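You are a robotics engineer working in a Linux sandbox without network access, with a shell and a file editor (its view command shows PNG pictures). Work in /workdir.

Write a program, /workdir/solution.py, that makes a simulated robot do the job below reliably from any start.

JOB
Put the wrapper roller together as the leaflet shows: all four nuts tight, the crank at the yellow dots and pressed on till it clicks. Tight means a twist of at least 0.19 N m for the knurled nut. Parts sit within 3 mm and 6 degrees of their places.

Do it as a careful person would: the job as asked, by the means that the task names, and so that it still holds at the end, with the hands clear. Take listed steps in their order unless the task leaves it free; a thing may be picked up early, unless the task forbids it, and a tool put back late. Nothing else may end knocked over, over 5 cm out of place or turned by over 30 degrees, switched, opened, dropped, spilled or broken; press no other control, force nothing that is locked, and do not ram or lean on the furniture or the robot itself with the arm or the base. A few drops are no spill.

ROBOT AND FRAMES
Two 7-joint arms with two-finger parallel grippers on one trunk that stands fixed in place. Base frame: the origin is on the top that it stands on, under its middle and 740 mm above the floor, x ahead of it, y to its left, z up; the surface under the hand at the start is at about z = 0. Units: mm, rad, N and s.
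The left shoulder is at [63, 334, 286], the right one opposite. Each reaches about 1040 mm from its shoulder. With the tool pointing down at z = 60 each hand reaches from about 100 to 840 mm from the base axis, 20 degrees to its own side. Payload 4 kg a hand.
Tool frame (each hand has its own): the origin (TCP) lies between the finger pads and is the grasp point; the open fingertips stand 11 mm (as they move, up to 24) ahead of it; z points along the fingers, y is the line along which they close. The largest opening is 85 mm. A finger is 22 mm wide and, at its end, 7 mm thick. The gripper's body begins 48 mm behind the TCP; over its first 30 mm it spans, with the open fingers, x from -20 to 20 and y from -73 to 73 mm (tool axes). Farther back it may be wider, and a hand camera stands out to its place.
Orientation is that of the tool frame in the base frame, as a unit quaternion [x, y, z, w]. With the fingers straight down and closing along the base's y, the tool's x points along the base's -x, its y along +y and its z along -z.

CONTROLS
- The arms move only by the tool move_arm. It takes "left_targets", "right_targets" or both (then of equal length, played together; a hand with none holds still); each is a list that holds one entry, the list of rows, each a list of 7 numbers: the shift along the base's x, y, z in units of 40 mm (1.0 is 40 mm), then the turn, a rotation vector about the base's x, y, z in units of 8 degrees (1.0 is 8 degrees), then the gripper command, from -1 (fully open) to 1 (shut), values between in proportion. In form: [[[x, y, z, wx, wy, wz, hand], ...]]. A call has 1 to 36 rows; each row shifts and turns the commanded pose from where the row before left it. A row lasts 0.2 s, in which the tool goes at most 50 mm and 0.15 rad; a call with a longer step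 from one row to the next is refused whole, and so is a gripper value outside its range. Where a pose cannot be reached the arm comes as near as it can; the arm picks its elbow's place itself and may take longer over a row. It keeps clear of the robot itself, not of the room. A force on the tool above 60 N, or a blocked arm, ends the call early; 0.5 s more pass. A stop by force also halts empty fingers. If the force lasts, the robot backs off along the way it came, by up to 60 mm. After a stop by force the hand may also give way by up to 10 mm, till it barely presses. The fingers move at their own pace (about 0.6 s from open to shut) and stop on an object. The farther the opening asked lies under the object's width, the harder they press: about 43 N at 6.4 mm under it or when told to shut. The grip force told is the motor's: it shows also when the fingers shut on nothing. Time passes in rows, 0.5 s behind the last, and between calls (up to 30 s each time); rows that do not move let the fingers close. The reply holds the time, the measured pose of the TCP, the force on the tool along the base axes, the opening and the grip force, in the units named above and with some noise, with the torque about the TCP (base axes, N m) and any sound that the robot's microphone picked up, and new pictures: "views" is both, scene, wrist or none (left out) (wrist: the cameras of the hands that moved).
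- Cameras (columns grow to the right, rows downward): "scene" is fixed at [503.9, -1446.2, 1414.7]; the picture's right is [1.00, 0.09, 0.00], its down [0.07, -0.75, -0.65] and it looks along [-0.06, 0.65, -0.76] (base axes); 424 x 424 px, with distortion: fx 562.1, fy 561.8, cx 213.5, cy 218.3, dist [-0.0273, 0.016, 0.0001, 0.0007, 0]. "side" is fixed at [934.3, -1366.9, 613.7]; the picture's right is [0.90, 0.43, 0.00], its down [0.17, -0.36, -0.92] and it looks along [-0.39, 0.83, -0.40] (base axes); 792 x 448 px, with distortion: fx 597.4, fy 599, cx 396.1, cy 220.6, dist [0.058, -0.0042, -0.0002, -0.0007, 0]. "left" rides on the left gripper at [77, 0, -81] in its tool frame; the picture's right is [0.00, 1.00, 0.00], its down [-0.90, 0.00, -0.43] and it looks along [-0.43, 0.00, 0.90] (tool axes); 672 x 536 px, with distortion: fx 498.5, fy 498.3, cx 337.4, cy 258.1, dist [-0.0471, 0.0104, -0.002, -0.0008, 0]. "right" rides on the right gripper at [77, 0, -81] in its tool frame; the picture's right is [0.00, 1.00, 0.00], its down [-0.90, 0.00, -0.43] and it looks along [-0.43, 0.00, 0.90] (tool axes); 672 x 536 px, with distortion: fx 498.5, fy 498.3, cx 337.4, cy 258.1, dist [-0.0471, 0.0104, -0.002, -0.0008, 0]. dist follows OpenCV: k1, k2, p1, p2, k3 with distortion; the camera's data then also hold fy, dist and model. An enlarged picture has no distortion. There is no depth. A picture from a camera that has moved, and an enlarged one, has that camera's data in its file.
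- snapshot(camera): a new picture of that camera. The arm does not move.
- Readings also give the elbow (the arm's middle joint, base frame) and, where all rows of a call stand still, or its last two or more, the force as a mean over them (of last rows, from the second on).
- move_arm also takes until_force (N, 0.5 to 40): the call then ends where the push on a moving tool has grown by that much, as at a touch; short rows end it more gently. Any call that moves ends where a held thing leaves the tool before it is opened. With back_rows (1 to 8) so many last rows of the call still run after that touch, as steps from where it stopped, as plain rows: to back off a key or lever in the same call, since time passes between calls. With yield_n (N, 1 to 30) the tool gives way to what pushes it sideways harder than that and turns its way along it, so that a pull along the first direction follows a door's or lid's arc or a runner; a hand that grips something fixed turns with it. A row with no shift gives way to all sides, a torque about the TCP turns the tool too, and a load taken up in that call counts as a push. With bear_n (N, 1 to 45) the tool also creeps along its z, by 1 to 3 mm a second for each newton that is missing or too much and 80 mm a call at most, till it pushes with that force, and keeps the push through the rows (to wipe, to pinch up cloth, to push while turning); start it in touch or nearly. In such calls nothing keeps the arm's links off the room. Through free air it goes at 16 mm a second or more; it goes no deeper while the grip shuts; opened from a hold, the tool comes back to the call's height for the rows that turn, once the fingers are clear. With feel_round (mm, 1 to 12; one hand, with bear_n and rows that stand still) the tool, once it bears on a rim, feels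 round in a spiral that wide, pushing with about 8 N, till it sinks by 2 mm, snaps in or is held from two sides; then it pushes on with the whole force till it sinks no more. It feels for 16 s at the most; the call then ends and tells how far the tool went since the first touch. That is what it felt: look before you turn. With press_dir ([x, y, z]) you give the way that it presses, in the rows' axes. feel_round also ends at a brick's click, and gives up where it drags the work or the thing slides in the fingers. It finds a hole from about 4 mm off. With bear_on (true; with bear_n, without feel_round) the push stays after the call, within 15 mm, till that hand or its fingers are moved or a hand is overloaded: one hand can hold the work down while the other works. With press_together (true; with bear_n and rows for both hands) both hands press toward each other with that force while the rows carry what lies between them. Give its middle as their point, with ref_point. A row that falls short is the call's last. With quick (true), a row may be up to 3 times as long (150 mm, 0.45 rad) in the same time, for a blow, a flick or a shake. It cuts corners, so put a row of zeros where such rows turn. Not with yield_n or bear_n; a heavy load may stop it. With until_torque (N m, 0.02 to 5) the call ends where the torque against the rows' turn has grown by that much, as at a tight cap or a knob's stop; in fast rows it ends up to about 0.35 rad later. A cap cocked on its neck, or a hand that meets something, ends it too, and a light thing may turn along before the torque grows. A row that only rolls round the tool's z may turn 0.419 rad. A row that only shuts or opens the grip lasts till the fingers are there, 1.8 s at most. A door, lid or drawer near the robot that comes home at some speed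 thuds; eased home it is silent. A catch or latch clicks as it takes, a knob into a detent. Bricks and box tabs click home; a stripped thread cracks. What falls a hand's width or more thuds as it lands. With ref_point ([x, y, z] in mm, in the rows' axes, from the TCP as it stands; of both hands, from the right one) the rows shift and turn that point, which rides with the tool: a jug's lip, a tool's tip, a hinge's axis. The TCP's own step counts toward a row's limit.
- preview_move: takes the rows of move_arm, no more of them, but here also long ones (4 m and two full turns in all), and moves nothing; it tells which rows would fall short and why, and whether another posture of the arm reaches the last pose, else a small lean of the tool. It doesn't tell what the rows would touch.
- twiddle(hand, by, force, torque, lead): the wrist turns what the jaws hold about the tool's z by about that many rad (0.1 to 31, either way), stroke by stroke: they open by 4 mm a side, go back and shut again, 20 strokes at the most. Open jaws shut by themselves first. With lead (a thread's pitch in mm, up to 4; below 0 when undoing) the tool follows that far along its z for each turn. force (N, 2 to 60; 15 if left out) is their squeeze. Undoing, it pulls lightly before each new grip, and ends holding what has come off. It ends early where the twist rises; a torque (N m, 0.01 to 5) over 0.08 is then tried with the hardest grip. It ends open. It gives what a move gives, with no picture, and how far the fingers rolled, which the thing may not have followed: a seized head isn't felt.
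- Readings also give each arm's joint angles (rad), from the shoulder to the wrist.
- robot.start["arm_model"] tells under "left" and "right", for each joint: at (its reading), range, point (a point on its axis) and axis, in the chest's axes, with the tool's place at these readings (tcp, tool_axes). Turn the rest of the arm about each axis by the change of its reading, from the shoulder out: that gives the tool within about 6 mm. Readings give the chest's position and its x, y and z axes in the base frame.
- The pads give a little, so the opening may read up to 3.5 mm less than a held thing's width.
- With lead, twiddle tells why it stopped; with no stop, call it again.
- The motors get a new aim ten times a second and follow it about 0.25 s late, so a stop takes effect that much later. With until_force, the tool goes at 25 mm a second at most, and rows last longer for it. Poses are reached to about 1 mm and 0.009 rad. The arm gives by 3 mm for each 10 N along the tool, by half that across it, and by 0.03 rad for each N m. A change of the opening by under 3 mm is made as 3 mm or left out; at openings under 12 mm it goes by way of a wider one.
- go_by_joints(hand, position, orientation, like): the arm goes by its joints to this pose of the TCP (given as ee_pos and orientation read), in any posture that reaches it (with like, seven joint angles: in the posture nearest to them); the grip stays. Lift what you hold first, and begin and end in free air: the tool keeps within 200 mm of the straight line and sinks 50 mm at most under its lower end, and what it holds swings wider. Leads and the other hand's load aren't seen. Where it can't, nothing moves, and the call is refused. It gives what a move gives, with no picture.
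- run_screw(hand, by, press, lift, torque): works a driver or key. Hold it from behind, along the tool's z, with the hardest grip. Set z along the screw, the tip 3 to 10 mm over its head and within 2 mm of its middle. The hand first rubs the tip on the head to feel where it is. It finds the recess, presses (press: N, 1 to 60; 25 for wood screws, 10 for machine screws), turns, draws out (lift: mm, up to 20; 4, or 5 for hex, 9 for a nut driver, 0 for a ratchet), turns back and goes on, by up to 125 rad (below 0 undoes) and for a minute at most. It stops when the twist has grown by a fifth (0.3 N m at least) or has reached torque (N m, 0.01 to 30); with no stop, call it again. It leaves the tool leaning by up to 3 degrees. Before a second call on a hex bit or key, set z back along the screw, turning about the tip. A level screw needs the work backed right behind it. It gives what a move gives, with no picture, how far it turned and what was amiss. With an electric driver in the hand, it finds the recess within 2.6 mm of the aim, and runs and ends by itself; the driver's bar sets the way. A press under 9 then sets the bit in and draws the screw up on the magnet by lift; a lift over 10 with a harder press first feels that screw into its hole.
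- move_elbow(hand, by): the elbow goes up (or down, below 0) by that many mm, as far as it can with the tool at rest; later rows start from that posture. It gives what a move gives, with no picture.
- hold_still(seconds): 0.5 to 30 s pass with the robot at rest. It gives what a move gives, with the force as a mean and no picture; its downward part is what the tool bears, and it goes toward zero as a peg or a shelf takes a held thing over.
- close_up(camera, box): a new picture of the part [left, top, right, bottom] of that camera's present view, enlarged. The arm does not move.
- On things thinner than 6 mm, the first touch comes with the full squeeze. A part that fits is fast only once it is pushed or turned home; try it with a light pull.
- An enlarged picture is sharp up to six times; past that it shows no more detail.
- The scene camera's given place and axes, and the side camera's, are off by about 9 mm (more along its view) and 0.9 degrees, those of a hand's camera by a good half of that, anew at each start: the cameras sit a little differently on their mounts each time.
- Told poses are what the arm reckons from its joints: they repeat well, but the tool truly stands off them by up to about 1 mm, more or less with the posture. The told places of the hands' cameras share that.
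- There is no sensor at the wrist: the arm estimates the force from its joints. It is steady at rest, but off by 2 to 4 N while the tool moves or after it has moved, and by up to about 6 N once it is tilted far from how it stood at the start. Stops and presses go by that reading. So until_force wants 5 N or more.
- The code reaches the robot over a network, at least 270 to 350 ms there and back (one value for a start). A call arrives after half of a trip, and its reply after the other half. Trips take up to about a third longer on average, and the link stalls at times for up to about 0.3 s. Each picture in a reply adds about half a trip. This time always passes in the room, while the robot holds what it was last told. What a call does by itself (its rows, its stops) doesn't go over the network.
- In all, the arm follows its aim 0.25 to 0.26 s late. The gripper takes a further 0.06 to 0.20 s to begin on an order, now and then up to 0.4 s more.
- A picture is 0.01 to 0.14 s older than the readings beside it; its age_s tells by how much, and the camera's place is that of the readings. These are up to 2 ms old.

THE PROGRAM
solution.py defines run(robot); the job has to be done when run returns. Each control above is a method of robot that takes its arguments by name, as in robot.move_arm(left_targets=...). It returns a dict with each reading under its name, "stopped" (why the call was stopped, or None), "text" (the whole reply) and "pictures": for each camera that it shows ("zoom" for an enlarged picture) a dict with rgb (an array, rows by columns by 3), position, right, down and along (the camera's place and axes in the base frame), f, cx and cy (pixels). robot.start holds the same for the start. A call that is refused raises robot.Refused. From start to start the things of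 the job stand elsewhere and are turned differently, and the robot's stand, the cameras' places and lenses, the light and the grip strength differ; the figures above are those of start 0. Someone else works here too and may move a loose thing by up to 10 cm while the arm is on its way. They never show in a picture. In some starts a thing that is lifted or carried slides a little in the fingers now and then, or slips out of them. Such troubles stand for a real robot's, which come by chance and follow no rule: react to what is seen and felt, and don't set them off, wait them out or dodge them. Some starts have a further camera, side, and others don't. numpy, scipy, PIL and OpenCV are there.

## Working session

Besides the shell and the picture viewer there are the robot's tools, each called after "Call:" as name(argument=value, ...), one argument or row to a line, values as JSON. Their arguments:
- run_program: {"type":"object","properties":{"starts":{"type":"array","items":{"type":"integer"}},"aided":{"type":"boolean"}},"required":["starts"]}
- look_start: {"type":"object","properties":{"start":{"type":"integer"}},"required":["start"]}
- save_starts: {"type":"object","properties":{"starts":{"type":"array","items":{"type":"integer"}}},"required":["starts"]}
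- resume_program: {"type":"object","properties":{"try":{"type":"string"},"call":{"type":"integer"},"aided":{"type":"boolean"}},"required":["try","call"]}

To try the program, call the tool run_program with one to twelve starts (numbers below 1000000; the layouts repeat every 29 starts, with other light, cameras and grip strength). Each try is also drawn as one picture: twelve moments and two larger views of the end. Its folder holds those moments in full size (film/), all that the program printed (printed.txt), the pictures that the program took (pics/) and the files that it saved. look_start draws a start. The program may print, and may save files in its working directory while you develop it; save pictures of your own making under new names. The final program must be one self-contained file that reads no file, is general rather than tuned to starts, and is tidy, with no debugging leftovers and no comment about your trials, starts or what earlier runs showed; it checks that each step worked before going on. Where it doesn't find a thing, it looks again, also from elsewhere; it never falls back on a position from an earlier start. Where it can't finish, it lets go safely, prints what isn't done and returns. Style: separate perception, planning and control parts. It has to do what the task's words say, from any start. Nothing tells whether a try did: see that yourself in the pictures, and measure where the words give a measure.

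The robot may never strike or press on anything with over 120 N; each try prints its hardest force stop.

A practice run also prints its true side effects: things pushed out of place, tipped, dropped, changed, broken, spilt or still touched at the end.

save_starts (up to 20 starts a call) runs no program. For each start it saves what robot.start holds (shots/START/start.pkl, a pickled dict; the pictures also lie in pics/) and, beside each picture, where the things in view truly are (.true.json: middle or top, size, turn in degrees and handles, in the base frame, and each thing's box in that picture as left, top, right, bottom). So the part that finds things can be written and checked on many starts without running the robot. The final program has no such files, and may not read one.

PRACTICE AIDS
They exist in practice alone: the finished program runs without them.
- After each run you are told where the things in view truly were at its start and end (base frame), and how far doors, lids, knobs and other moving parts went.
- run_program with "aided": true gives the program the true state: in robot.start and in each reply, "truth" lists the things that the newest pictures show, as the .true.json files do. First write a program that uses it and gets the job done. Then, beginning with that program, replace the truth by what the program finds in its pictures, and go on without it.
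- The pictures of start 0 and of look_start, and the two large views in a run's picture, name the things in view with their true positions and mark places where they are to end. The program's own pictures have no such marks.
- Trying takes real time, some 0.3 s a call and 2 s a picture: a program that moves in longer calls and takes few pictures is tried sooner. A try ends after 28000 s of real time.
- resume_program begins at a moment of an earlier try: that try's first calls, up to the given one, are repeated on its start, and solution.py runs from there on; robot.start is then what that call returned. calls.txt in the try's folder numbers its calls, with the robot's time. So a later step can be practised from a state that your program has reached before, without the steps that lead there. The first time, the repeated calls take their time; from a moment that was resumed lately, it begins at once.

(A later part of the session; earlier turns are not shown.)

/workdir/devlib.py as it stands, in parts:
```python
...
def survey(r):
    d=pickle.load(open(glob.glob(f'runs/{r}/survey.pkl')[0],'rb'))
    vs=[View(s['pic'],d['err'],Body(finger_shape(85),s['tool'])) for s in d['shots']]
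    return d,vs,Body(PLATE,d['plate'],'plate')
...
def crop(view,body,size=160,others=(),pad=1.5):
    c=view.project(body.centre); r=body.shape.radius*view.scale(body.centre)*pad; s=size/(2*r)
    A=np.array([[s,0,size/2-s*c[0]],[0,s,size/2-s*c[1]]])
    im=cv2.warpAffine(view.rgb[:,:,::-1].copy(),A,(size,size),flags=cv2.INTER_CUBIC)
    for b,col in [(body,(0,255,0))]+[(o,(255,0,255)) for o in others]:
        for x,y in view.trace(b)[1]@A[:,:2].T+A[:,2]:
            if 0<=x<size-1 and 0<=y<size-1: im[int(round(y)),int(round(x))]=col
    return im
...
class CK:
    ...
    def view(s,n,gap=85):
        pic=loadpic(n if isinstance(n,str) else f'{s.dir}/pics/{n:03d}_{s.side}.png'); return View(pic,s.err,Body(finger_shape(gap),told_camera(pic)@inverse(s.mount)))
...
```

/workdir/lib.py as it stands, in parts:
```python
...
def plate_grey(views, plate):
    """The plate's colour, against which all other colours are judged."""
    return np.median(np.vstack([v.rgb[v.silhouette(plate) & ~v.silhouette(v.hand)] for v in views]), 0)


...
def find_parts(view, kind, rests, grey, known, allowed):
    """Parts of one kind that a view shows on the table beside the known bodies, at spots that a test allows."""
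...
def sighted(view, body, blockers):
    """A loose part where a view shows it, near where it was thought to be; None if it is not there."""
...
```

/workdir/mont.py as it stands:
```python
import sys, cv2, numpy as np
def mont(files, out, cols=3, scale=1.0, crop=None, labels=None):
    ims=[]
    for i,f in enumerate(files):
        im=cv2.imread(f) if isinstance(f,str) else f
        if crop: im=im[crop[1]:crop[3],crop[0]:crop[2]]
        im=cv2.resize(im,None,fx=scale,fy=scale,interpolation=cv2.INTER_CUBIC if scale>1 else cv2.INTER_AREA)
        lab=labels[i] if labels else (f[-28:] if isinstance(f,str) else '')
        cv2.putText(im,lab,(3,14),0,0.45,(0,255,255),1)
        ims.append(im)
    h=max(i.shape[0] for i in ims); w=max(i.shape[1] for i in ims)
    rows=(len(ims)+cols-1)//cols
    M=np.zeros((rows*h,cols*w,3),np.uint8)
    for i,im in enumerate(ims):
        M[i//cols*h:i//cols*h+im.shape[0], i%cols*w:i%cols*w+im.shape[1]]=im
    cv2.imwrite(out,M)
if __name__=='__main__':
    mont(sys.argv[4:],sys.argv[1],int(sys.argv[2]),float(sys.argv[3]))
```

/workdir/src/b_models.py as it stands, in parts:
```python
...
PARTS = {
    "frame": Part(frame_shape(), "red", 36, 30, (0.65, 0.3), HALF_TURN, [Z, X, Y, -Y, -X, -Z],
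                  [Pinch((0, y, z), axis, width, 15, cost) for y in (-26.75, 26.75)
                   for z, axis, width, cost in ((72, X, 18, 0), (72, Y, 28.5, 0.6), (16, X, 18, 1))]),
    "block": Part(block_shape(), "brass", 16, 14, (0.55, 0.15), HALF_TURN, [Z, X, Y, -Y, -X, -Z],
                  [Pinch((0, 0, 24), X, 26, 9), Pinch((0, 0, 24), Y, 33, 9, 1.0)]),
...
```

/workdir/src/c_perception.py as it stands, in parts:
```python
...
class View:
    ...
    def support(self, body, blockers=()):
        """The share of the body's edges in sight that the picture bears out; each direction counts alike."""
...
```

View /workdir/v/m.png

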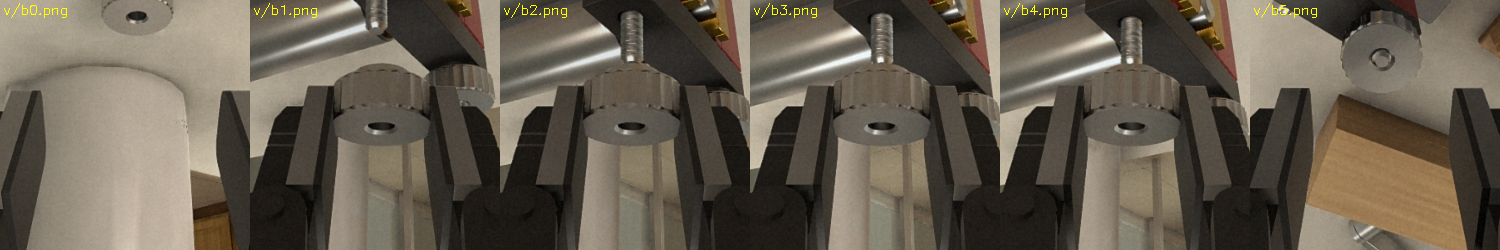

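```bash
cd /workdir && export OMP_NUM_THREADS=1 && grep -A6 'STEP crank' runs/029_start{1,21}/log.txt | cut -c1-170; python3 - <<'E'
from devlib import *
for s in (7,21):
    c=CK(f'029_start{s}/ck_16.pkl'); n0=c.d['n']; b0=[b for b in c.world.loose if b.kind=='crank'][0]
    ns=[int(f[-13:-10]) for f in sorted(glob.glob(c.dir+'/pics/*_right.png'))]; ns=[n for n in ns if n>n0]
    v=c.view(ns[0],40); b=sighted(v,b0,[]) or b0; print(v.support(b)); cv2.imwrite(f'v/a{s}.png',crop(v,b,500,pad=1.05))
d,vs,plate=survey('013_start13'); grey=plate_grey(vs[:5],plate)
for i,v in enumerate(vs):
    p=PARTS['crank']; old=p.proof; p.proof=(0.45,0.2)
    for b in find_parts(v,'crank',p.rests,grey,[plate],lambda q:True): 
        print(i,b.centre,v.support(b))
        if v.support(b)>.5: cv2.imwrite('v/a3.png',crop(v,b,500,pad=1.05))
E
python3 mont.py v/m.png 3 1.0 v/a7.png v/a21.png v/a3.png
```

```text
runs/029_start1/log.txt:STEP crank call 739
runs/029_start1/log.txt-  pick crank [ 708.73 -295.25   10.  ] off [-0.51 -0.97 -0.  ] -0.02 support 0.64 lean 0
runs/029_start1/log.txt-  gap 20.1 39.6 [0.7 0.  0.6]
runs/029_start1/log.txt-  load [-0.48  0.28  0.57] [-0.28 -0.35  0.02] 0.71 20.1
runs/029_start1/log.txt-   guide [ 0.    0.08 -0.  ] [ 0.01  0.01 -0.09] 0.57
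runs/029_start1/log.txt-   plate [-0.07  0.08 -0.13] [ 0.01  0.01 -0.03] 0.75
runs/029_start1/log.txt-  line up [ -4.29   4.1  -90.52] [-0.04 -0.43  0.08]
--
runs/029_start21/log.txt:STEP crank call 593
runs/029_start21/log.txt-  pick crank [ 696.45 -371.78   10.  ] off [-0.59 -1.38 -0.  ] 0.12 support 0.76 lean 0
runs/029_start21/log.txt-  gap 20.0 34.6 [-1.9  1.4 -0.4]
runs/029_start21/log.txt-  load [-0.14  1.03 -0.34] [-0.57 -0.28 -0.19] 0.8 20.0
runs/029_start21/log.txt-   guide [-0.38  0.05  0.02] [-0.02 -0.04  0.19] 1.0
runs/029_start21/log.txt-   plate [ 0.39 -0.54 -0.13] [ 0.01 -0.02  0.03] 0.62
runs/029_start21/log.txt-  line up [ -4.45   4.68 -91.88] [ 0.21 -0.62 -0.03]
0.0
0.0
1 [ 527.14 -164.28   10.  ] 0.4782760365741974
13 [ 335.4  -744.51   10.  ] 0.46682354264616804[ WARN:0@0.019] global loadsave.cpp:275 findDecoder imread_('v/a3.png'): can't open/read file: check file path/integrity
Traceback (most recent call last):
  File "/workdir/mont.py", line 18, in <module>
    mont(sys.argv[4:],sys.argv[1],int(sys.argv[2]),float(sys.argv[3]))
    ~~~~^^^^^^^^^^^^^^^^^^^^^^^^^^^^^^^^^^^^^^^^^^^^^^^^^^^^^^^^^^^^^^
  File "/workdir/mont.py", line 7, in mont
    im=cv2.resize(im,None,fx=scale,fy=scale,interpolation=cv2.INTER_CUBIC if scale>1 else cv2.INTER_AREA)
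cv2.error: OpenCV(4.12.0) /io/opencv/modules/imgproc/src/resize.cpp:4208: error: (-215:Assertion failed) !ssize.empty() in function 'resize'
```

```bash
cd /workdir && export OMP_NUM_THREADS=1 && tail -3 runs/029_start21/calls.txt; ls runs/029_start21/pics | tail -4; python3 - <<'E'
from devlib import *
for s in (7,21):
    c=CK(f'029_start{s}/ck_16.pkl'); n0=c.d['n']; b0=[b for b in c.world.loose if b.kind=='crank'][0]
    ns=[int(f[-13:-10]) for f in sorted(glob.glob(c.dir+'/pics/*_right.png'))]; print(n0,ns[-8:])
    v=max((c.view(n,40) for n in ns[-8:]),key=lambda v:v.support(b0)); b=sighted(v,b0,[]) or b0; print(v.support(b)); cv2.imwrite(f'v/a{s}.png',crop(v,b,500,pad=1.05))
d,vs,plate=survey('013_start13')
from mont import mont
for i,v in enumerate(vs): cv2.imwrite(f'v/c{i:02d}.png',v.rgb[:,:,::-1])
E
python3 mont.py v/m.png 2 1.0 v/a7.png v/a21.png;  python3 mont.py v/n.png 5 0.4 v/c??.png
```

```text
642 1722.8 s move_arm
643 1724.6 s move_arm
644 1728.7 s go_by_joints
671_right.json
671_right.png
700_right.json
700_right.png
654 [692, 703, 707, 715, 721, 733, 740, 767]
0.7071358856711913
593 [627, 638, 643, 651, 656, 667, 671, 700]
0.7591327120727276
```

View /workdir/v/m.png

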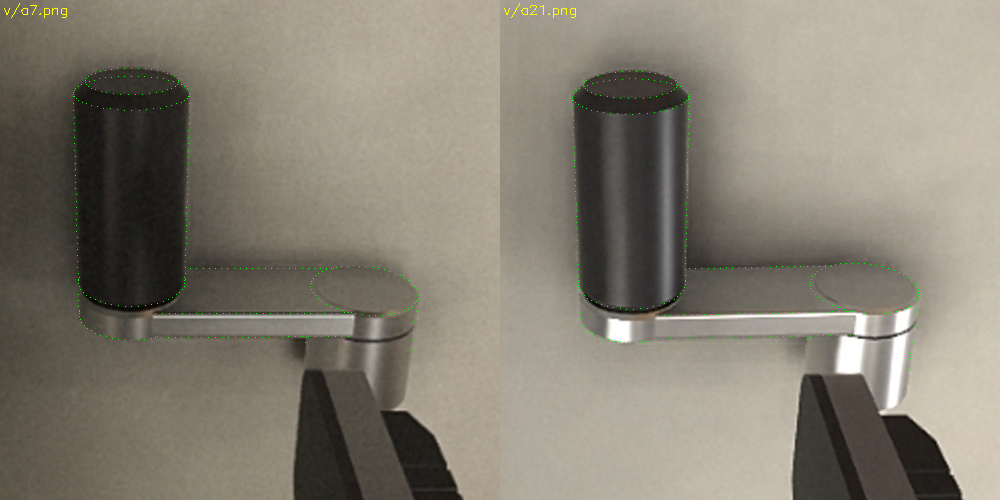

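View /workdir/v/n.png

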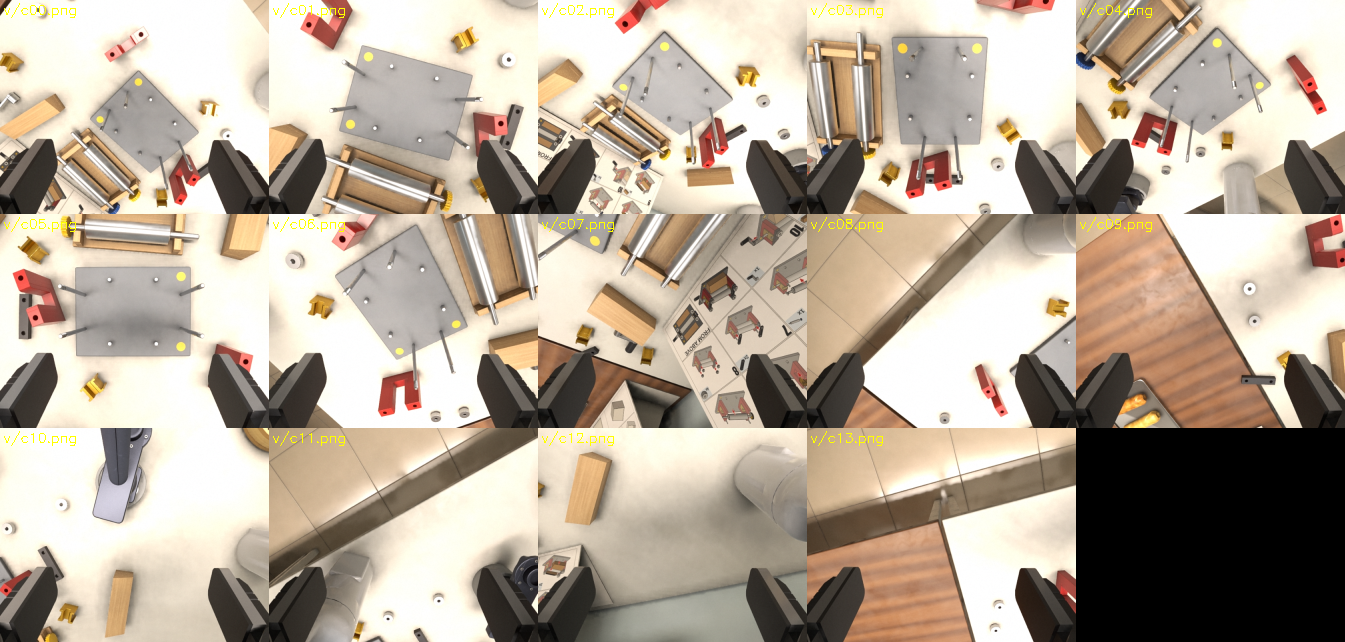

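Call:
run_program(
  starts=[11,0,2,4,5,8,9,28,1001,1002,1003,1004],
)

```text
start 11: the program ran to its end; ended at 1967 s after 730 calls; force stops 0; side effects: none; picture: runs/030_start11/film.png
truly, at the start (base frame, mm): side frame middle [176.0, -287.0, 44.0], turned -33.0 degrees; bridge bar middle [303.0, -477.0, 6.0], turned -89.0 degrees; bearing block middle [87.0, -72.0, 17.0], turned 138.0 degrees; bearing block middle [151.0, -42.0, 17.0], turned 61.0 degrees; dough ramp middle [261.0, -8.0, 29.0], turned -54.0 degrees; side frame middle [377.0, -509.0, 44.0], turned -39.0 degrees; bridge bar middle [759.0, -440.0, 6.0], turned -152.0 degrees; bearing block middle [573.0, -514.0, 17.0], turned -2.0 degrees; bearing block middle [269.0, -571.0, 17.0], turned 100.0 degrees; dough ramp middle [606.0, -427.0, 29.0], turned 112.0 degrees; drive roller middle [474.0, -246.0, 29.0], turned 38.0 degrees; pressure roller middle [523.0, -194.0, 29.0], turned 38.0 degrees; knurled nut middle [130.0, -253.0, 7.0], turned 68.0 degrees; knurled nut middle [168.0, 90.0, 7.0], turned 56.0 degrees; knurled nut middle [533.0, -629.0, 7.0], turned -38.0 degrees; knurled nut middle [512.0, -482.0, 7.0], turned -87.0 degrees
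truly, at the end (base frame, mm): side frame middle [297.0, -254.0, 58.0], turned -45.0 degrees; bridge bar middle [298.0, -254.0, 108.0], turned -45.0 degrees; bearing block middle [416.0, -374.0, 85.0], turned -45.0 degrees; bearing block middle [417.0, -375.0, 52.0], turned -45.0 degrees; dough ramp middle [396.0, -276.0, 43.0], turned 135.0 degrees; side frame middle [417.0, -375.0, 58.0], turned -45.0 degrees; bridge bar middle [417.0, -375.0, 108.0], turned -45.0 degrees; bearing block middle [296.0, -254.0, 85.0], turned 135.0 degrees; bearing block middle [296.0, -254.0, 52.0], turned 135.0 degrees; dough ramp middle [318.0, -353.0, 43.0], turned -45.0 degrees; drive roller middle [362.0, -319.0, 62.0], turned -135.0 degrees; pressure roller middle [353.0, -311.0, 95.0], turned 45.0 degrees; knurled nut middle [438.0, -354.0, 121.0], turned -31.0 degrees; knurled nut middle [396.0, -396.0, 121.0], turned -26.0 degrees; knurled nut middle [318.0, -233.0, 121.0], turned -126.0 degrees; knurled nut middle [276.0, -276.0, 121.0], turned -159.0 degrees

start 0: the program ran to its end; ended at 260 s after 135 calls; force stops 0; side effects: none; picture: runs/030_start0/film.png
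truly, at the start (base frame, mm): side frame middle [199.0, -267.0, 44.0], turned -66.0 degrees; bridge bar middle [250.0, -424.0, 6.0], turned 71.0 degrees; bearing block middle [234.0, 2.0, 17.0], turned 18.0 degrees; bearing block middle [334.0, 26.0, 17.0], turned -132.0 degrees; dough ramp middle [299.0, -93.0, 29.0], turned 23.0 degrees; side frame middle [461.0, -403.0, 44.0], turned -42.0 degrees; bridge bar middle [335.0, -475.0, 6.0], turned -105.0 degrees; bearing block middle [854.0, -282.0, 17.0], turned -141.0 degrees; bearing block middle [592.0, -487.0, 17.0], turned 48.0 degrees; dough ramp middle [572.0, -368.0, 29.0], turned -56.0 degrees; drive roller middle [492.0, -182.0, 29.0], turned 44.0 degrees; pressure roller middle [536.0, -126.0, 29.0], turned 44.0 degrees; knurled nut middle [187.0, -174.0, 7.0], turned -84.0 degrees; knurled nut middle [76.0, -40.0, 7.0], turned -166.0 degrees; knurled nut middle [558.0, -576.0, 7.0], turned 87.0 degrees; knurled nut middle [461.0, -558.0, 7.0], turned 43.0 degrees
truly, at the end (base frame, mm): side frame middle [402.0, -318.0, 30.0], turned -133.0 degrees; bridge bar middle [250.0, -424.0, 6.0], turned 71.0 degrees; bearing block middle [234.0, 2.0, 17.0], turned 18.0 degrees; bearing block middle [334.0, 26.0, 17.0], turned -132.0 degrees; dough ramp middle [299.0, -93.0, 29.0], turned 23.0 degrees; side frame middle [333.0, -220.0, 58.0], turned 135.0 degrees; bridge bar middle [335.0, -475.0, 6.0], turned -105.0 degrees; bearing block middle [854.0, -282.0, 17.0], turned -141.0 degrees; bearing block middle [592.0, -487.0, 17.0], turned 48.0 degrees; dough ramp middle [496.0, -693.0, 29.0], turned 30.0 degrees; drive roller middle [492.0, -182.0, 29.0], turned 44.0 degrees; pressure roller middle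 [536.0, -126.0, 29.0], turned 44.0 degrees; knurled nut middle [187.0, -174.0, 7.0], turned -84.0 degrees; knurled nut middle [76.0, -40.0, 7.0], turned -166.0 degrees; knurled nut middle [558.0, -576.0, 7.0], turned 87.0 degrees; knurled nut middle [461.0, -558.0, 7.0], turned 43.0 degrees
FAILED Setback(Setback('no frame can be gripped'))

start 2: the program ran to its end; ended at 1956 s after 741 calls; force stops 0; side effects: none; picture: runs/030_start2/film.png
truly, at the start (base frame, mm): side frame middle [228.0, -485.0, 44.0], turned -52.0 degrees; bridge bar middle [86.0, -443.0, 6.0], turned -119.0 degrees; bearing block middle [192.0, -441.0, 17.0], turned -13.0 degrees; bearing block middle [394.0, -137.0, 17.0], turned -23.0 degrees; dough ramp middle [208.0, -262.0, 29.0], turned -62.0 degrees; side frame middle [319.0, -569.0, 44.0], turned -27.0 degrees; bridge bar middle [396.0, -673.0, 6.0], turned -81.0 degrees; bearing block middle [633.0, -392.0, 17.0], turned 150.0 degrees; bearing block middle [452.0, -607.0, 17.0], turned 154.0 degrees; dough ramp middle [615.0, -515.0, 29.0], turned 104.0 degrees; drive roller middle [476.0, -313.0, 29.0], turned 46.0 degrees; pressure roller middle [517.0, -256.0, 29.0], turned 46.0 degrees; knurled nut middle [75.0, -187.0, 7.0], turned -121.0 degrees; knurled nut middle [207.0, -31.0, 7.0], turned 170.0 degrees; knurled nut middle [476.0, -717.0, 7.0], turned 112.0 degrees; knurled nut middle [518.0, -691.0, 7.0], turned -137.0 degrees
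truly, at the end (base frame, mm): side frame middle [418.0, -446.0, 58.0], turned 135.0 degrees; bridge bar middle [417.0, -445.0, 108.0], turned 135.0 degrees; bearing block middle [418.0, -446.0, 85.0], turned 135.0 degrees; bearing block middle [418.0, -446.0, 52.0], turned 135.0 degrees; dough ramp middle [396.0, -347.0, 43.0], turned 134.0 degrees; side frame middle [298.0, -325.0, 58.0], turned -45.0 degrees; bridge bar middle [297.0, -326.0, 108.0], turned 135.0 degrees; bearing block middle [297.0, -325.0, 85.0], turned 135.0 degrees; bearing block middle [297.0, -325.0, 52.0], turned -45.0 degrees; dough ramp middle [319.0, -425.0, 43.0], turned -45.0 degrees; drive roller middle [362.0, -390.0, 62.0], turned -135.0 degrees; pressure roller middle [354.0, -382.0, 95.0], turned 45.0 degrees; knurled nut middle [438.0, -424.0, 121.0], turned 148.0 degrees; knurled nut middle [396.0, -467.0, 121.0], turned 81.0 degrees; knurled nut middle [318.0, -304.0, 121.0], turned 65.0 degrees; knurled nut middle [276.0, -346.0, 121.0], turned 133.0 degrees

start 4: the program ran to its end; ended at 1855 s after 723 calls; force stops 0; side effects: none; picture: runs/030_start4/film.png
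truly, at the start (base frame, mm): side frame middle [245.0, -152.0, 44.0], turned -53.0 degrees; bridge bar middle [305.0, 52.0, 6.0], turned -168.0 degrees; bearing block middle [200.0, -278.0, 17.0], turned 80.0 degrees; bearing block middle [167.0, -84.0, 17.0], turned -2.0 degrees; dough ramp middle [281.0, -17.0, 29.0], turned -44.0 degrees; side frame middle [495.0, -390.0, 44.0], turned -45.0 degrees; bridge bar middle [486.0, -305.0, 6.0], turned -51.0 degrees; bearing block middle [327.0, -410.0, 17.0], turned 67.0 degrees; bearing block middle [576.0, -315.0, 17.0], turned -132.0 degrees; dough ramp middle [704.0, -400.0, 29.0], turned -134.0 degrees; drive roller middle [448.0, -143.0, 29.0], turned 51.0 degrees; pressure roller middle [484.0, -83.0, 29.0], turned 51.0 degrees; knurled nut middle [114.0, -172.0, 7.0], turned 79.0 degrees; knurled nut middle [240.0, -89.0, 7.0], turned -118.0 degrees; knurled nut middle [476.0, -473.0, 7.0], turned 27.0 degrees; knurled nut middle [485.0, -546.0, 7.0], turned -100.0 degrees
truly, at the end (base frame, mm): side frame middle [297.0, -183.0, 58.0], turned -45.0 degrees; bridge bar middle [296.0, -184.0, 108.0], turned 135.0 degrees; bearing block middle [417.0, -304.0, 85.0], turned 135.0 degrees; bearing block middle [296.0, -183.0, 85.0], turned -45.0 degrees; dough ramp middle [318.0, -283.0, 43.0], turned -45.0 degrees; side frame middle [418.0, -304.0, 58.0], turned -45.0 degrees; bridge bar middle [416.0, -304.0, 108.0], turned -45.0 degrees; bearing block middle [296.0, -183.0, 52.0], turned 135.0 degrees; bearing block middle [418.0, -303.0, 52.0], turned -45.0 degrees; dough ramp middle [397.0, -205.0, 43.0], turned 135.0 degrees; drive roller middle [362.0, -248.0, 62.0], turned -135.0 degrees; pressure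 roller middle [353.0, -240.0, 95.0], turned 45.0 degrees; knurled nut middle [438.0, -283.0, 121.0], turned -11.0 degrees; knurled nut middle [276.0, -205.0, 121.0], turned 167.0 degrees; knurled nut middle [318.0, -163.0, 121.0], turned -12.0 degrees; knurled nut middle [396.0, -325.0, 121.0], turned -167.0 degrees

start 5: the program ran to its end; ended at 3953 s after 1294 calls; force stops 1, the hardest at 60 N; side effects: none; picture: runs/030_start5/film.png
truly, at the start (base frame, mm): side frame middle [228.0, -135.0, 44.0], turned -47.0 degrees; bridge bar middle [83.0, -208.0, 6.0], turned -127.0 degrees; bearing block middle [137.0, -280.0, 17.0], turned -6.0 degrees; bearing block middle [204.0, -30.0, 17.0], turned 148.0 degrees; dough ramp middle [287.0, -6.0, 29.0], turned -41.0 degrees; side frame middle [458.0, -415.0, 44.0], turned -54.0 degrees; bridge bar middle [332.0, -412.0, 6.0], turned -128.0 degrees; bearing block middle [595.0, -255.0, 17.0], turned 43.0 degrees; bearing block middle [760.0, -273.0, 17.0], turned 140.0 degrees; dough ramp middle [563.0, -343.0, 29.0], turned -25.0 degrees; drive roller middle [449.0, -136.0, 29.0], turned 44.0 degrees; pressure roller middle [492.0, -80.0, 29.0], turned 44.0 degrees; knurled nut middle [3.0, -211.0, 7.0], turned 158.0 degrees; knurled nut middle [194.0, 129.0, 7.0], turned -52.0 degrees; knurled nut middle [461.0, -598.0, 7.0], turned -149.0 degrees; knurled nut middle [526.0, -455.0, 7.0], turned -16.0 degrees
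truly, at the end (base frame, mm): side frame middle [297.0, -184.0, 58.0], turned -45.0 degrees; bridge bar middle [417.0, -304.0, 109.0], turned -45.0 degrees; bearing block middle [417.0, -304.0, 86.0], turned 135.0 degrees; bearing block middle [418.0, -304.0, 53.0], turned 135.0 degrees; dough ramp middle [287.0, -6.0, 29.0], turned -41.0 degrees; side frame middle [417.0, -304.0, 58.0], turned -45.0 degrees; bridge bar middle [297.0, -184.0, 109.0], turned -46.0 degrees; bearing block middle [297.0, -183.0, 53.0], turned -45.0 degrees; bearing block middle [297.0, -184.0, 86.0], turned 135.0 degrees; dough ramp middle [563.0, -343.0, 29.0], turned -25.0 degrees; drive roller middle [361.0, -247.0, 62.0], turned 45.0 degrees; pressure roller middle [355.0, -241.0, 95.0], turned 45.0 degrees; knurled nut middle [3.0, -211.0, 7.0], turned 158.0 degrees; knurled nut middle [194.0, 129.0, 7.0], turned -52.0 degrees; knurled nut middle [461.0, -598.0, 7.0], turned -149.0 degrees; knurled nut middle [276.0, -205.0, 122.0], turned -3.0 degrees
FAILED Setback(Lost('the plain front nut did not get tight'))

start 8: the program ran to its end; ended at 1992 s after 757 calls; force stops 0; side effects: none; picture: runs/030_start8/film.png
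truly, at the start (base frame, mm): side frame middle [210.0, -183.0, 44.0], turned -44.0 degrees; bridge bar middle [244.0, -100.0, 6.0], turned -147.0 degrees; bearing block middle [148.0, -174.0, 17.0], turned 141.0 degrees; bearing block middle [107.0, -15.0, 17.0], turned -131.0 degrees; dough ramp middle [305.0, 20.0, 29.0], turned 173.0 degrees; side frame middle [328.0, -423.0, 44.0], turned -82.0 degrees; bridge bar middle [373.0, -623.0, 6.0], turned 30.0 degrees; bearing block middle [457.0, -357.0, 17.0], turned 171.0 degrees; bearing block middle [331.0, -541.0, 17.0], turned -31.0 degrees; dough ramp middle [626.0, -371.0, 29.0], turned 155.0 degrees; drive roller middle [475.0, -168.0, 29.0], turned 41.0 degrees; pressure roller middle [520.0, -114.0, 29.0], turned 41.0 degrees; knurled nut middle [88.0, -194.0, 7.0], turned 136.0 degrees; knurled nut middle [99.0, -146.0, 7.0], turned -51.0 degrees; knurled nut middle [439.0, -566.0, 7.0], turned 114.0 degrees; knurled nut middle [546.0, -499.0, 7.0], turned 7.0 degrees
truly, at the end (base frame, mm): side frame middle [417.0, -305.0, 58.0], turned -45.0 degrees; bridge bar middle [297.0, -183.0, 108.0], turned 135.0 degrees; bearing block middle [418.0, -305.0, 85.0], turned 135.0 degrees; bearing block middle [296.0, -183.0, 85.0], turned -45.0 degrees; dough ramp middle [318.0, -283.0, 43.0], turned -45.0 degrees; side frame middle [297.0, -183.0, 58.0], turned -45.0 degrees; bridge bar middle [417.0, -304.0, 108.0], turned 135.0 degrees; bearing block middle [417.0, -305.0, 52.0], turned -45.0 degrees; bearing block middle [296.0, -183.0, 52.0], turned 135.0 degrees; dough ramp middle [396.0, -205.0, 43.0], turned 135.0 degrees; drive roller middle [362.0, -248.0, 62.0], turned -135.0 degrees; pressure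 roller middle [354.0, -241.0, 95.0], turned 45.0 degrees; knurled nut middle [438.0, -283.0, 121.0], turned 62.0 degrees; knurled nut middle [396.0, -325.0, 121.0], turned -132.0 degrees; knurled nut middle [318.0, -162.0, 121.0], turned 83.0 degrees; knurled nut middle [276.0, -205.0, 121.0], turned -77.0 degrees

start 9: the program ran to its end; ended at 1996 s after 788 calls; force stops 0; side effects: none; picture: runs/030_start9/film.png
truly, at the start (base frame, mm): side frame middle [235.0, -148.0, 44.0], turned -56.0 degrees; bridge bar middle [298.0, -28.0, 6.0], turned -150.0 degrees; bearing block middle [172.0, -310.0, 17.0], turned 29.0 degrees; bearing block middle [42.0, -105.0, 17.0], turned 117.0 degrees; dough ramp middle [62.0, -208.0, 29.0], turned 43.0 degrees; side frame middle [416.0, -461.0, 44.0], turned -25.0 degrees; bridge bar middle [750.0, -279.0, 6.0], turned -119.0 degrees; bearing block middle [506.0, -600.0, 17.0], turned 112.0 degrees; bearing block middle [318.0, -520.0, 17.0], turned 118.0 degrees; dough ramp middle [552.0, -312.0, 29.0], turned 58.0 degrees; drive roller middle [414.0, -188.0, 29.0], turned 47.0 degrees; pressure roller middle [454.0, -130.0, 29.0], turned 47.0 degrees; knurled nut middle [167.0, -124.0, 7.0], turned -101.0 degrees; knurled nut middle [220.0, 3.0, 7.0], turned -173.0 degrees; knurled nut middle [288.0, -616.0, 7.0], turned -62.0 degrees; knurled nut middle [619.0, -489.0, 7.0], turned 43.0 degrees
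truly, at the end (base frame, mm): side frame middle [381.0, -339.0, 58.0], turned 135.0 degrees; bridge bar middle [262.0, -220.0, 108.0], turned 135.0 degrees; bearing block middle [262.0, -220.0, 85.0], turned -45.0 degrees; bearing block middle [382.0, -340.0, 85.0], turned 135.0 degrees; dough ramp middle [59.0, -72.0, 20.0], turned 50.0 degrees; side frame middle [262.0, -220.0, 58.0], turned 135.0 degrees; bridge bar middle [383.0, -340.0, 108.0], turned -45.0 degrees; bearing block middle [382.0, -340.0, 52.0], turned -45.0 degrees; bearing block middle [262.0, -220.0, 52.0], turned -44.0 degrees; dough ramp middle [538.0, -374.0, 16.0], turned 34.0 degrees; drive roller middle [326.0, -283.0, 62.0], turned 45.0 degrees; pressure roller middle [319.0, -277.0, 95.0], turned 45.0 degrees; knurled nut middle [403.0, -318.0, 121.0], turned 162.0 degrees; knurled nut middle [241.0, -240.0, 121.0], turned 149.0 degrees; knurled nut middle [283.0, -198.0, 121.0], turned -101.0 degrees; knurled nut middle [361.0, -361.0, 121.0], turned -25.0 degrees
FAILED Setback(Setback('no ramp can be gripped'))

start 28: the program ran to its end; ended at 604 s after 341 calls; force stops 0; side effects: wr bearing2 is still touched; picture: runs/030_start28/film.png
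truly, at the start (base frame, mm): side frame middle [147.0, -98.0, 44.0], turned -58.0 degrees; bridge bar middle [207.0, -408.0, 6.0], turned 144.0 degrees; bearing block middle [272.0, 73.0, 17.0], turned 50.0 degrees; bearing block middle [80.0, -244.0, 17.0], turned 114.0 degrees; dough ramp middle [194.0, 28.0, 29.0], turned 163.0 degrees; side frame middle [305.0, -438.0, 44.0], turned -48.0 degrees; bridge bar middle [440.0, -402.0, 6.0], turned 21.0 degrees; bearing block middle [686.0, -336.0, 17.0], turned 169.0 degrees; bearing block middle [422.0, -499.0, 17.0], turned 19.0 degrees; dough ramp middle [496.0, -333.0, 29.0], turned -29.0 degrees; drive roller middle [385.0, -148.0, 29.0], turned 48.0 degrees; pressure roller middle [425.0, -90.0, 29.0], turned 48.0 degrees; knurled nut middle [55.0, -190.0, 7.0], turned -42.0 degrees; knurled nut middle [100.0, -26.0, 7.0], turned 116.0 degrees; knurled nut middle [445.0, -568.0, 7.0], turned 177.0 degrees; knurled nut middle [563.0, -437.0, 7.0], turned -152.0 degrees
truly, at the end (base frame, mm): side frame middle [347.0, -304.0, 58.0], turned -45.0 degrees; bridge bar middle [207.0, -408.0, 6.0], turned 144.0 degrees; bearing block middle [226.0, -183.0, 53.0], turned -45.0 degrees; bearing block middle [-107.0, -111.0, 89.0], turned 0.0 degrees; dough ramp middle [194.0, 28.0, 29.0], turned 163.0 degrees; side frame middle [227.0, -184.0, 58.0], turned -45.0 degrees; bridge bar middle [440.0, -402.0, 6.0], turned 21.0 degrees; bearing block middle [227.0, -184.0, 86.0], turned 135.0 degrees; bearing block middle [346.0, -303.0, 53.0], turned 135.0 degrees; dough ramp middle [496.0, -333.0, 29.0], turned -29.0 degrees; drive roller middle [290.0, -247.0, 62.0], turned 44.0 degrees; pressure roller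 middle [425.0, -89.0, 29.0], turned 48.0 degrees; knurled nut middle [55.0, -190.0, 7.0], turned -42.0 degrees; knurled nut middle [100.0, -26.0, 7.0], turned 116.0 degrees; knurled nut middle [445.0, -568.0, 7.0], turned 177.0 degrees; knurled nut middle [563.0, -437.0, 7.0], turned -152.0 degrees
FAILED Setback(Setback('there is no way to a free spot'))

start 1001: the program ran to its end; ended at 2195 s after 833 calls; force stops 0; side effects: none; picture: runs/030_start1001/film.png
truly, at the start (base frame, mm): side frame middle [224.0, -295.0, 44.0], turned -40.0 degrees; bridge bar middle [421.0, -583.0, 6.0], turned -139.0 degrees; bearing block middle [120.0, -427.0, 17.0], turned 126.0 degrees; bearing block middle [194.0, -409.0, 17.0], turned 84.0 degrees; dough ramp middle [311.0, -140.0, 29.0], turned -35.0 degrees; side frame middle [468.0, -528.0, 44.0], turned -36.0 degrees; bridge bar middle [376.0, -629.0, 6.0], turned -138.0 degrees; bearing block middle [336.0, -655.0, 17.0], turned 104.0 degrees; bearing block middle [649.0, -565.0, 17.0], turned -41.0 degrees; dough ramp middle [565.0, -429.0, 29.0], turned 43.0 degrees; drive roller middle [446.0, -293.0, 29.0], turned 46.0 degrees; pressure roller middle [487.0, -235.0, 29.0], turned 46.0 degrees; knurled nut middle [117.0, -219.0, 7.0], turned -76.0 degrees; knurled nut middle [153.0, -302.0, 7.0], turned 60.0 degrees; knurled nut middle [537.0, -553.0, 7.0], turned -53.0 degrees; knurled nut middle [449.0, -674.0, 7.0], turned 170.0 degrees
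truly, at the end (base frame, mm): side frame middle [418.0, -445.0, 58.0], turned 135.0 degrees; bridge bar middle [298.0, -325.0, 108.0], turned -45.0 degrees; bearing block middle [418.0, -446.0, 85.0], turned -45.0 degrees; bearing block middle [297.0, -324.0, 85.0], turned 135.0 degrees; dough ramp middle [396.0, -346.0, 43.0], turned 135.0 degrees; side frame middle [298.0, -325.0, 58.0], turned 134.0 degrees; bridge bar middle [418.0, -446.0, 108.0], turned 135.0 degrees; bearing block middle [297.0, -324.0, 52.0], turned -45.0 degrees; bearing block middle [418.0, -445.0, 52.0], turned 135.0 degrees; dough ramp middle [318.0, -424.0, 43.0], turned -45.0 degrees; drive roller middle [362.0, -389.0, 62.0], turned -135.0 degrees; pressure roller middle [354.0, -383.0, 95.0], turned 45.0 degrees; knurled nut middle [396.0, -467.0, 121.0], turned -163.0 degrees; knurled nut middle [438.0, -425.0, 121.0], turned -12.0 degrees; knurled nut middle [276.0, -346.0, 121.0], turned -132.0 degrees; knurled nut middle [318.0, -304.0, 121.0], turned 125.0 degrees

start 1002: the program ran to its end; ended at 1556 s after 642 calls; force stops 0; side effects: none; picture: runs/030_start1002/film.png
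truly, at the start (base frame, mm): side frame middle [232.0, -173.0, 44.0], turned -37.0 degrees; bridge bar middle [344.0, 23.0, 6.0], turned 35.0 degrees; bearing block middle [251.0, 61.0, 17.0], turned -122.0 degrees; bearing block middle [132.0, -233.0, 17.0], turned 106.0 degrees; dough ramp middle [252.0, -27.0, 29.0], turned -39.0 degrees; side frame middle [495.0, -320.0, 44.0], turned -48.0 degrees; bridge bar middle [412.0, -524.0, 6.0], turned 23.0 degrees; bearing block middle [278.0, -417.0, 17.0], turned -152.0 degrees; bearing block middle [677.0, -439.0, 17.0], turned 127.0 degrees; dough ramp middle [574.0, -404.0, 29.0], turned -87.0 degrees; drive roller middle [456.0, -146.0, 29.0], turned 45.0 degrees; pressure roller middle [498.0, -89.0, 29.0], turned 45.0 degrees; knurled nut middle [172.0, -50.0, 7.0], turned 102.0 degrees; knurled nut middle [178.0, -114.0, 7.0], turned -165.0 degrees; knurled nut middle [367.0, -568.0, 7.0], turned 124.0 degrees; knurled nut middle [492.0, -483.0, 7.0], turned -152.0 degrees
truly, at the end (base frame, mm): side frame middle [418.0, -304.0, 58.0], turned -45.0 degrees; bridge bar middle [297.0, -184.0, 108.0], turned 135.0 degrees; bearing block middle [418.0, -304.0, 85.0], turned 135.0 degrees; bearing block middle [418.0, -304.0, 52.0], turned -45.0 degrees; dough ramp middle [252.0, -27.0, 29.0], turned -39.0 degrees; side frame middle [297.0, -183.0, 58.0], turned -45.0 degrees; bridge bar middle [417.0, -304.0, 108.0], turned 136.0 degrees; bearing block middle [297.0, -183.0, 85.0], turned -45.0 degrees; bearing block middle [297.0, -183.0, 52.0], turned 135.0 degrees; dough ramp middle [574.0, -404.0, 29.0], turned -87.0 degrees; drive roller middle [361.0, -246.0, 62.0], turned 43.0 degrees; pressure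 roller middle [356.0, -242.0, 95.0], turned 43.0 degrees; knurled nut middle [276.0, -205.0, 121.0], turned 21.0 degrees; knurled nut middle [385.0, -205.0, 21.0], turned 136.0 degrees; knurled nut middle [396.0, -325.0, 121.0], turned 83.0 degrees; knurled nut middle [318.0, -163.0, 121.0], turned 125.0 degrees
FAILED Setback(Setback('no nut can be gripped'))

start 1003: the program ran to its end; ended at 1317 s after 563 calls; force stops 0; side effects: wr nut0 is still touched; picture: runs/030_start1003/film.png
truly, at the start (base frame, mm): side frame middle [154.0, -259.0, 44.0], turned -84.0 degrees; bridge bar middle [270.0, -348.0, 6.0], turned -136.0 degrees; bearing block middle [296.0, -29.0, 17.0], turned -35.0 degrees; bearing block middle [98.0, -6.0, 17.0], turned 74.0 degrees; dough ramp middle [221.0, 49.0, 29.0], turned 29.0 degrees; side frame middle [419.0, -323.0, 44.0], turned -49.0 degrees; bridge bar middle [237.0, -461.0, 6.0], turned -34.0 degrees; bearing block middle [569.0, -446.0, 17.0], turned 59.0 degrees; bearing block middle [363.0, -407.0, 17.0], turned 60.0 degrees; dough ramp middle [541.0, -290.0, 29.0], turned -26.0 degrees; drive roller middle [427.0, -123.0, 29.0], turned 40.0 degrees; pressure roller middle [474.0, -70.0, 29.0], turned 40.0 degrees; knurled nut middle [73.0, -80.0, 7.0], turned -86.0 degrees; knurled nut middle [152.0, -105.0, 7.0], turned -113.0 degrees; knurled nut middle [429.0, -426.0, 7.0], turned -115.0 degrees; knurled nut middle [484.0, -392.0, 7.0], turned -43.0 degrees
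truly, at the end (base frame, mm): side frame middle [383.0, -269.0, 58.0], turned -45.0 degrees; bridge bar middle [262.0, -148.0, 108.0], turned -45.0 degrees; bearing block middle [383.0, -268.0, 53.0], turned -45.0 degrees; bearing block middle [382.0, -269.0, 86.0], turned 135.0 degrees; dough ramp middle [221.0, 49.0, 29.0], turned 29.0 degrees; side frame middle [262.0, -148.0, 58.0], turned -45.0 degrees; bridge bar middle [382.0, -269.0, 109.0], turned 135.0 degrees; bearing block middle [262.0, -149.0, 85.0], turned 135.0 degrees; bearing block middle [262.0, -148.0, 52.0], turned 135.0 degrees; dough ramp middle [541.0, -290.0, 29.0], turned -26.0 degrees; drive roller middle [326.0, -212.0, 62.0], turned 40.0 degrees; pressure roller middle [319.0, -205.0, 95.0], turned 40.0 degrees; knurled nut middle [73.0, -79.0, 7.0], turned -87.0 degrees; knurled nut middle [283.0, -127.0, 121.0], turned 161.0 degrees; knurled nut middle [240.0, -170.0, 121.0], turned 167.0 degrees; knurled nut middle [468.0, -421.0, 12.0], turned 63.0 degrees
FAILED Setback(Setback('there is no way to a free spot'))

start 1004: the program ran to its end; ended at 616 s after 337 calls; force stops 0; side effects: none; picture: runs/030_start1004/film.png
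truly, at the start (base frame, mm): side frame middle [221.0, -292.0, 44.0], turned -47.0 degrees; bridge bar middle [168.0, -402.0, 6.0], turned 22.0 degrees; bearing block middle [117.0, -246.0, 17.0], turned -17.0 degrees; bearing block middle [42.0, -95.0, 17.0], turned -3.0 degrees; dough ramp middle [323.0, -135.0, 29.0], turned -145.0 degrees; side frame middle [416.0, -515.0, 44.0], turned -41.0 degrees; bridge bar middle [686.0, -535.0, 6.0], turned -73.0 degrees; bearing block middle [481.0, -626.0, 17.0], turned -25.0 degrees; bearing block middle [547.0, -701.0, 17.0], turned 156.0 degrees; dough ramp middle [528.0, -552.0, 29.0], turned -62.0 degrees; drive roller middle [462.0, -299.0, 29.0], turned 46.0 degrees; pressure roller middle [503.0, -241.0, 29.0], turned 46.0 degrees; knurled nut middle [163.0, -170.0, 7.0], turned -20.0 degrees; knurled nut middle [177.0, -75.0, 7.0], turned 96.0 degrees; knurled nut middle [448.0, -680.0, 7.0], turned -41.0 degrees; knurled nut middle [593.0, -500.0, 7.0], turned 145.0 degrees
truly, at the end (base frame, mm): side frame middle [418.0, -445.0, 58.0], turned 135.0 degrees; bridge bar middle [168.0, -402.0, 6.0], turned 22.0 degrees; bearing block middle [298.0, -325.0, 86.0], turned -45.0 degrees; bearing block middle [299.0, -61.0, 13.0], turned -1.0 degrees; dough ramp middle [312.0, -651.0, 29.0], turned 0.0 degrees; side frame middle [298.0, -325.0, 58.0], turned 135.0 degrees; bridge bar middle [686.0, -535.0, 6.0], turned -73.0 degrees; bearing block middle [297.0, -324.0, 53.0], turned 135.0 degrees; bearing block middle [418.0, -446.0, 53.0], turned -45.0 degrees; dough ramp middle [528.0, -552.0, 29.0], turned -62.0 degrees; drive roller middle [361.0, -389.0, 62.0], turned 44.0 degrees; pressure roller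 middle [503.0, -241.0, 29.0], turned 46.0 degrees; knurled nut middle [163.0, -170.0, 7.0], turned -20.0 degrees; knurled nut middle [177.0, -75.0, 7.0], turned 96.0 degrees; knurled nut middle [448.0, -680.0, 7.0], turned -41.0 degrees; knurled nut middle [593.0, -500.0, 7.0], turned 145.0 degrees
FAILED Setback(Setback('no block can be gripped'))
```

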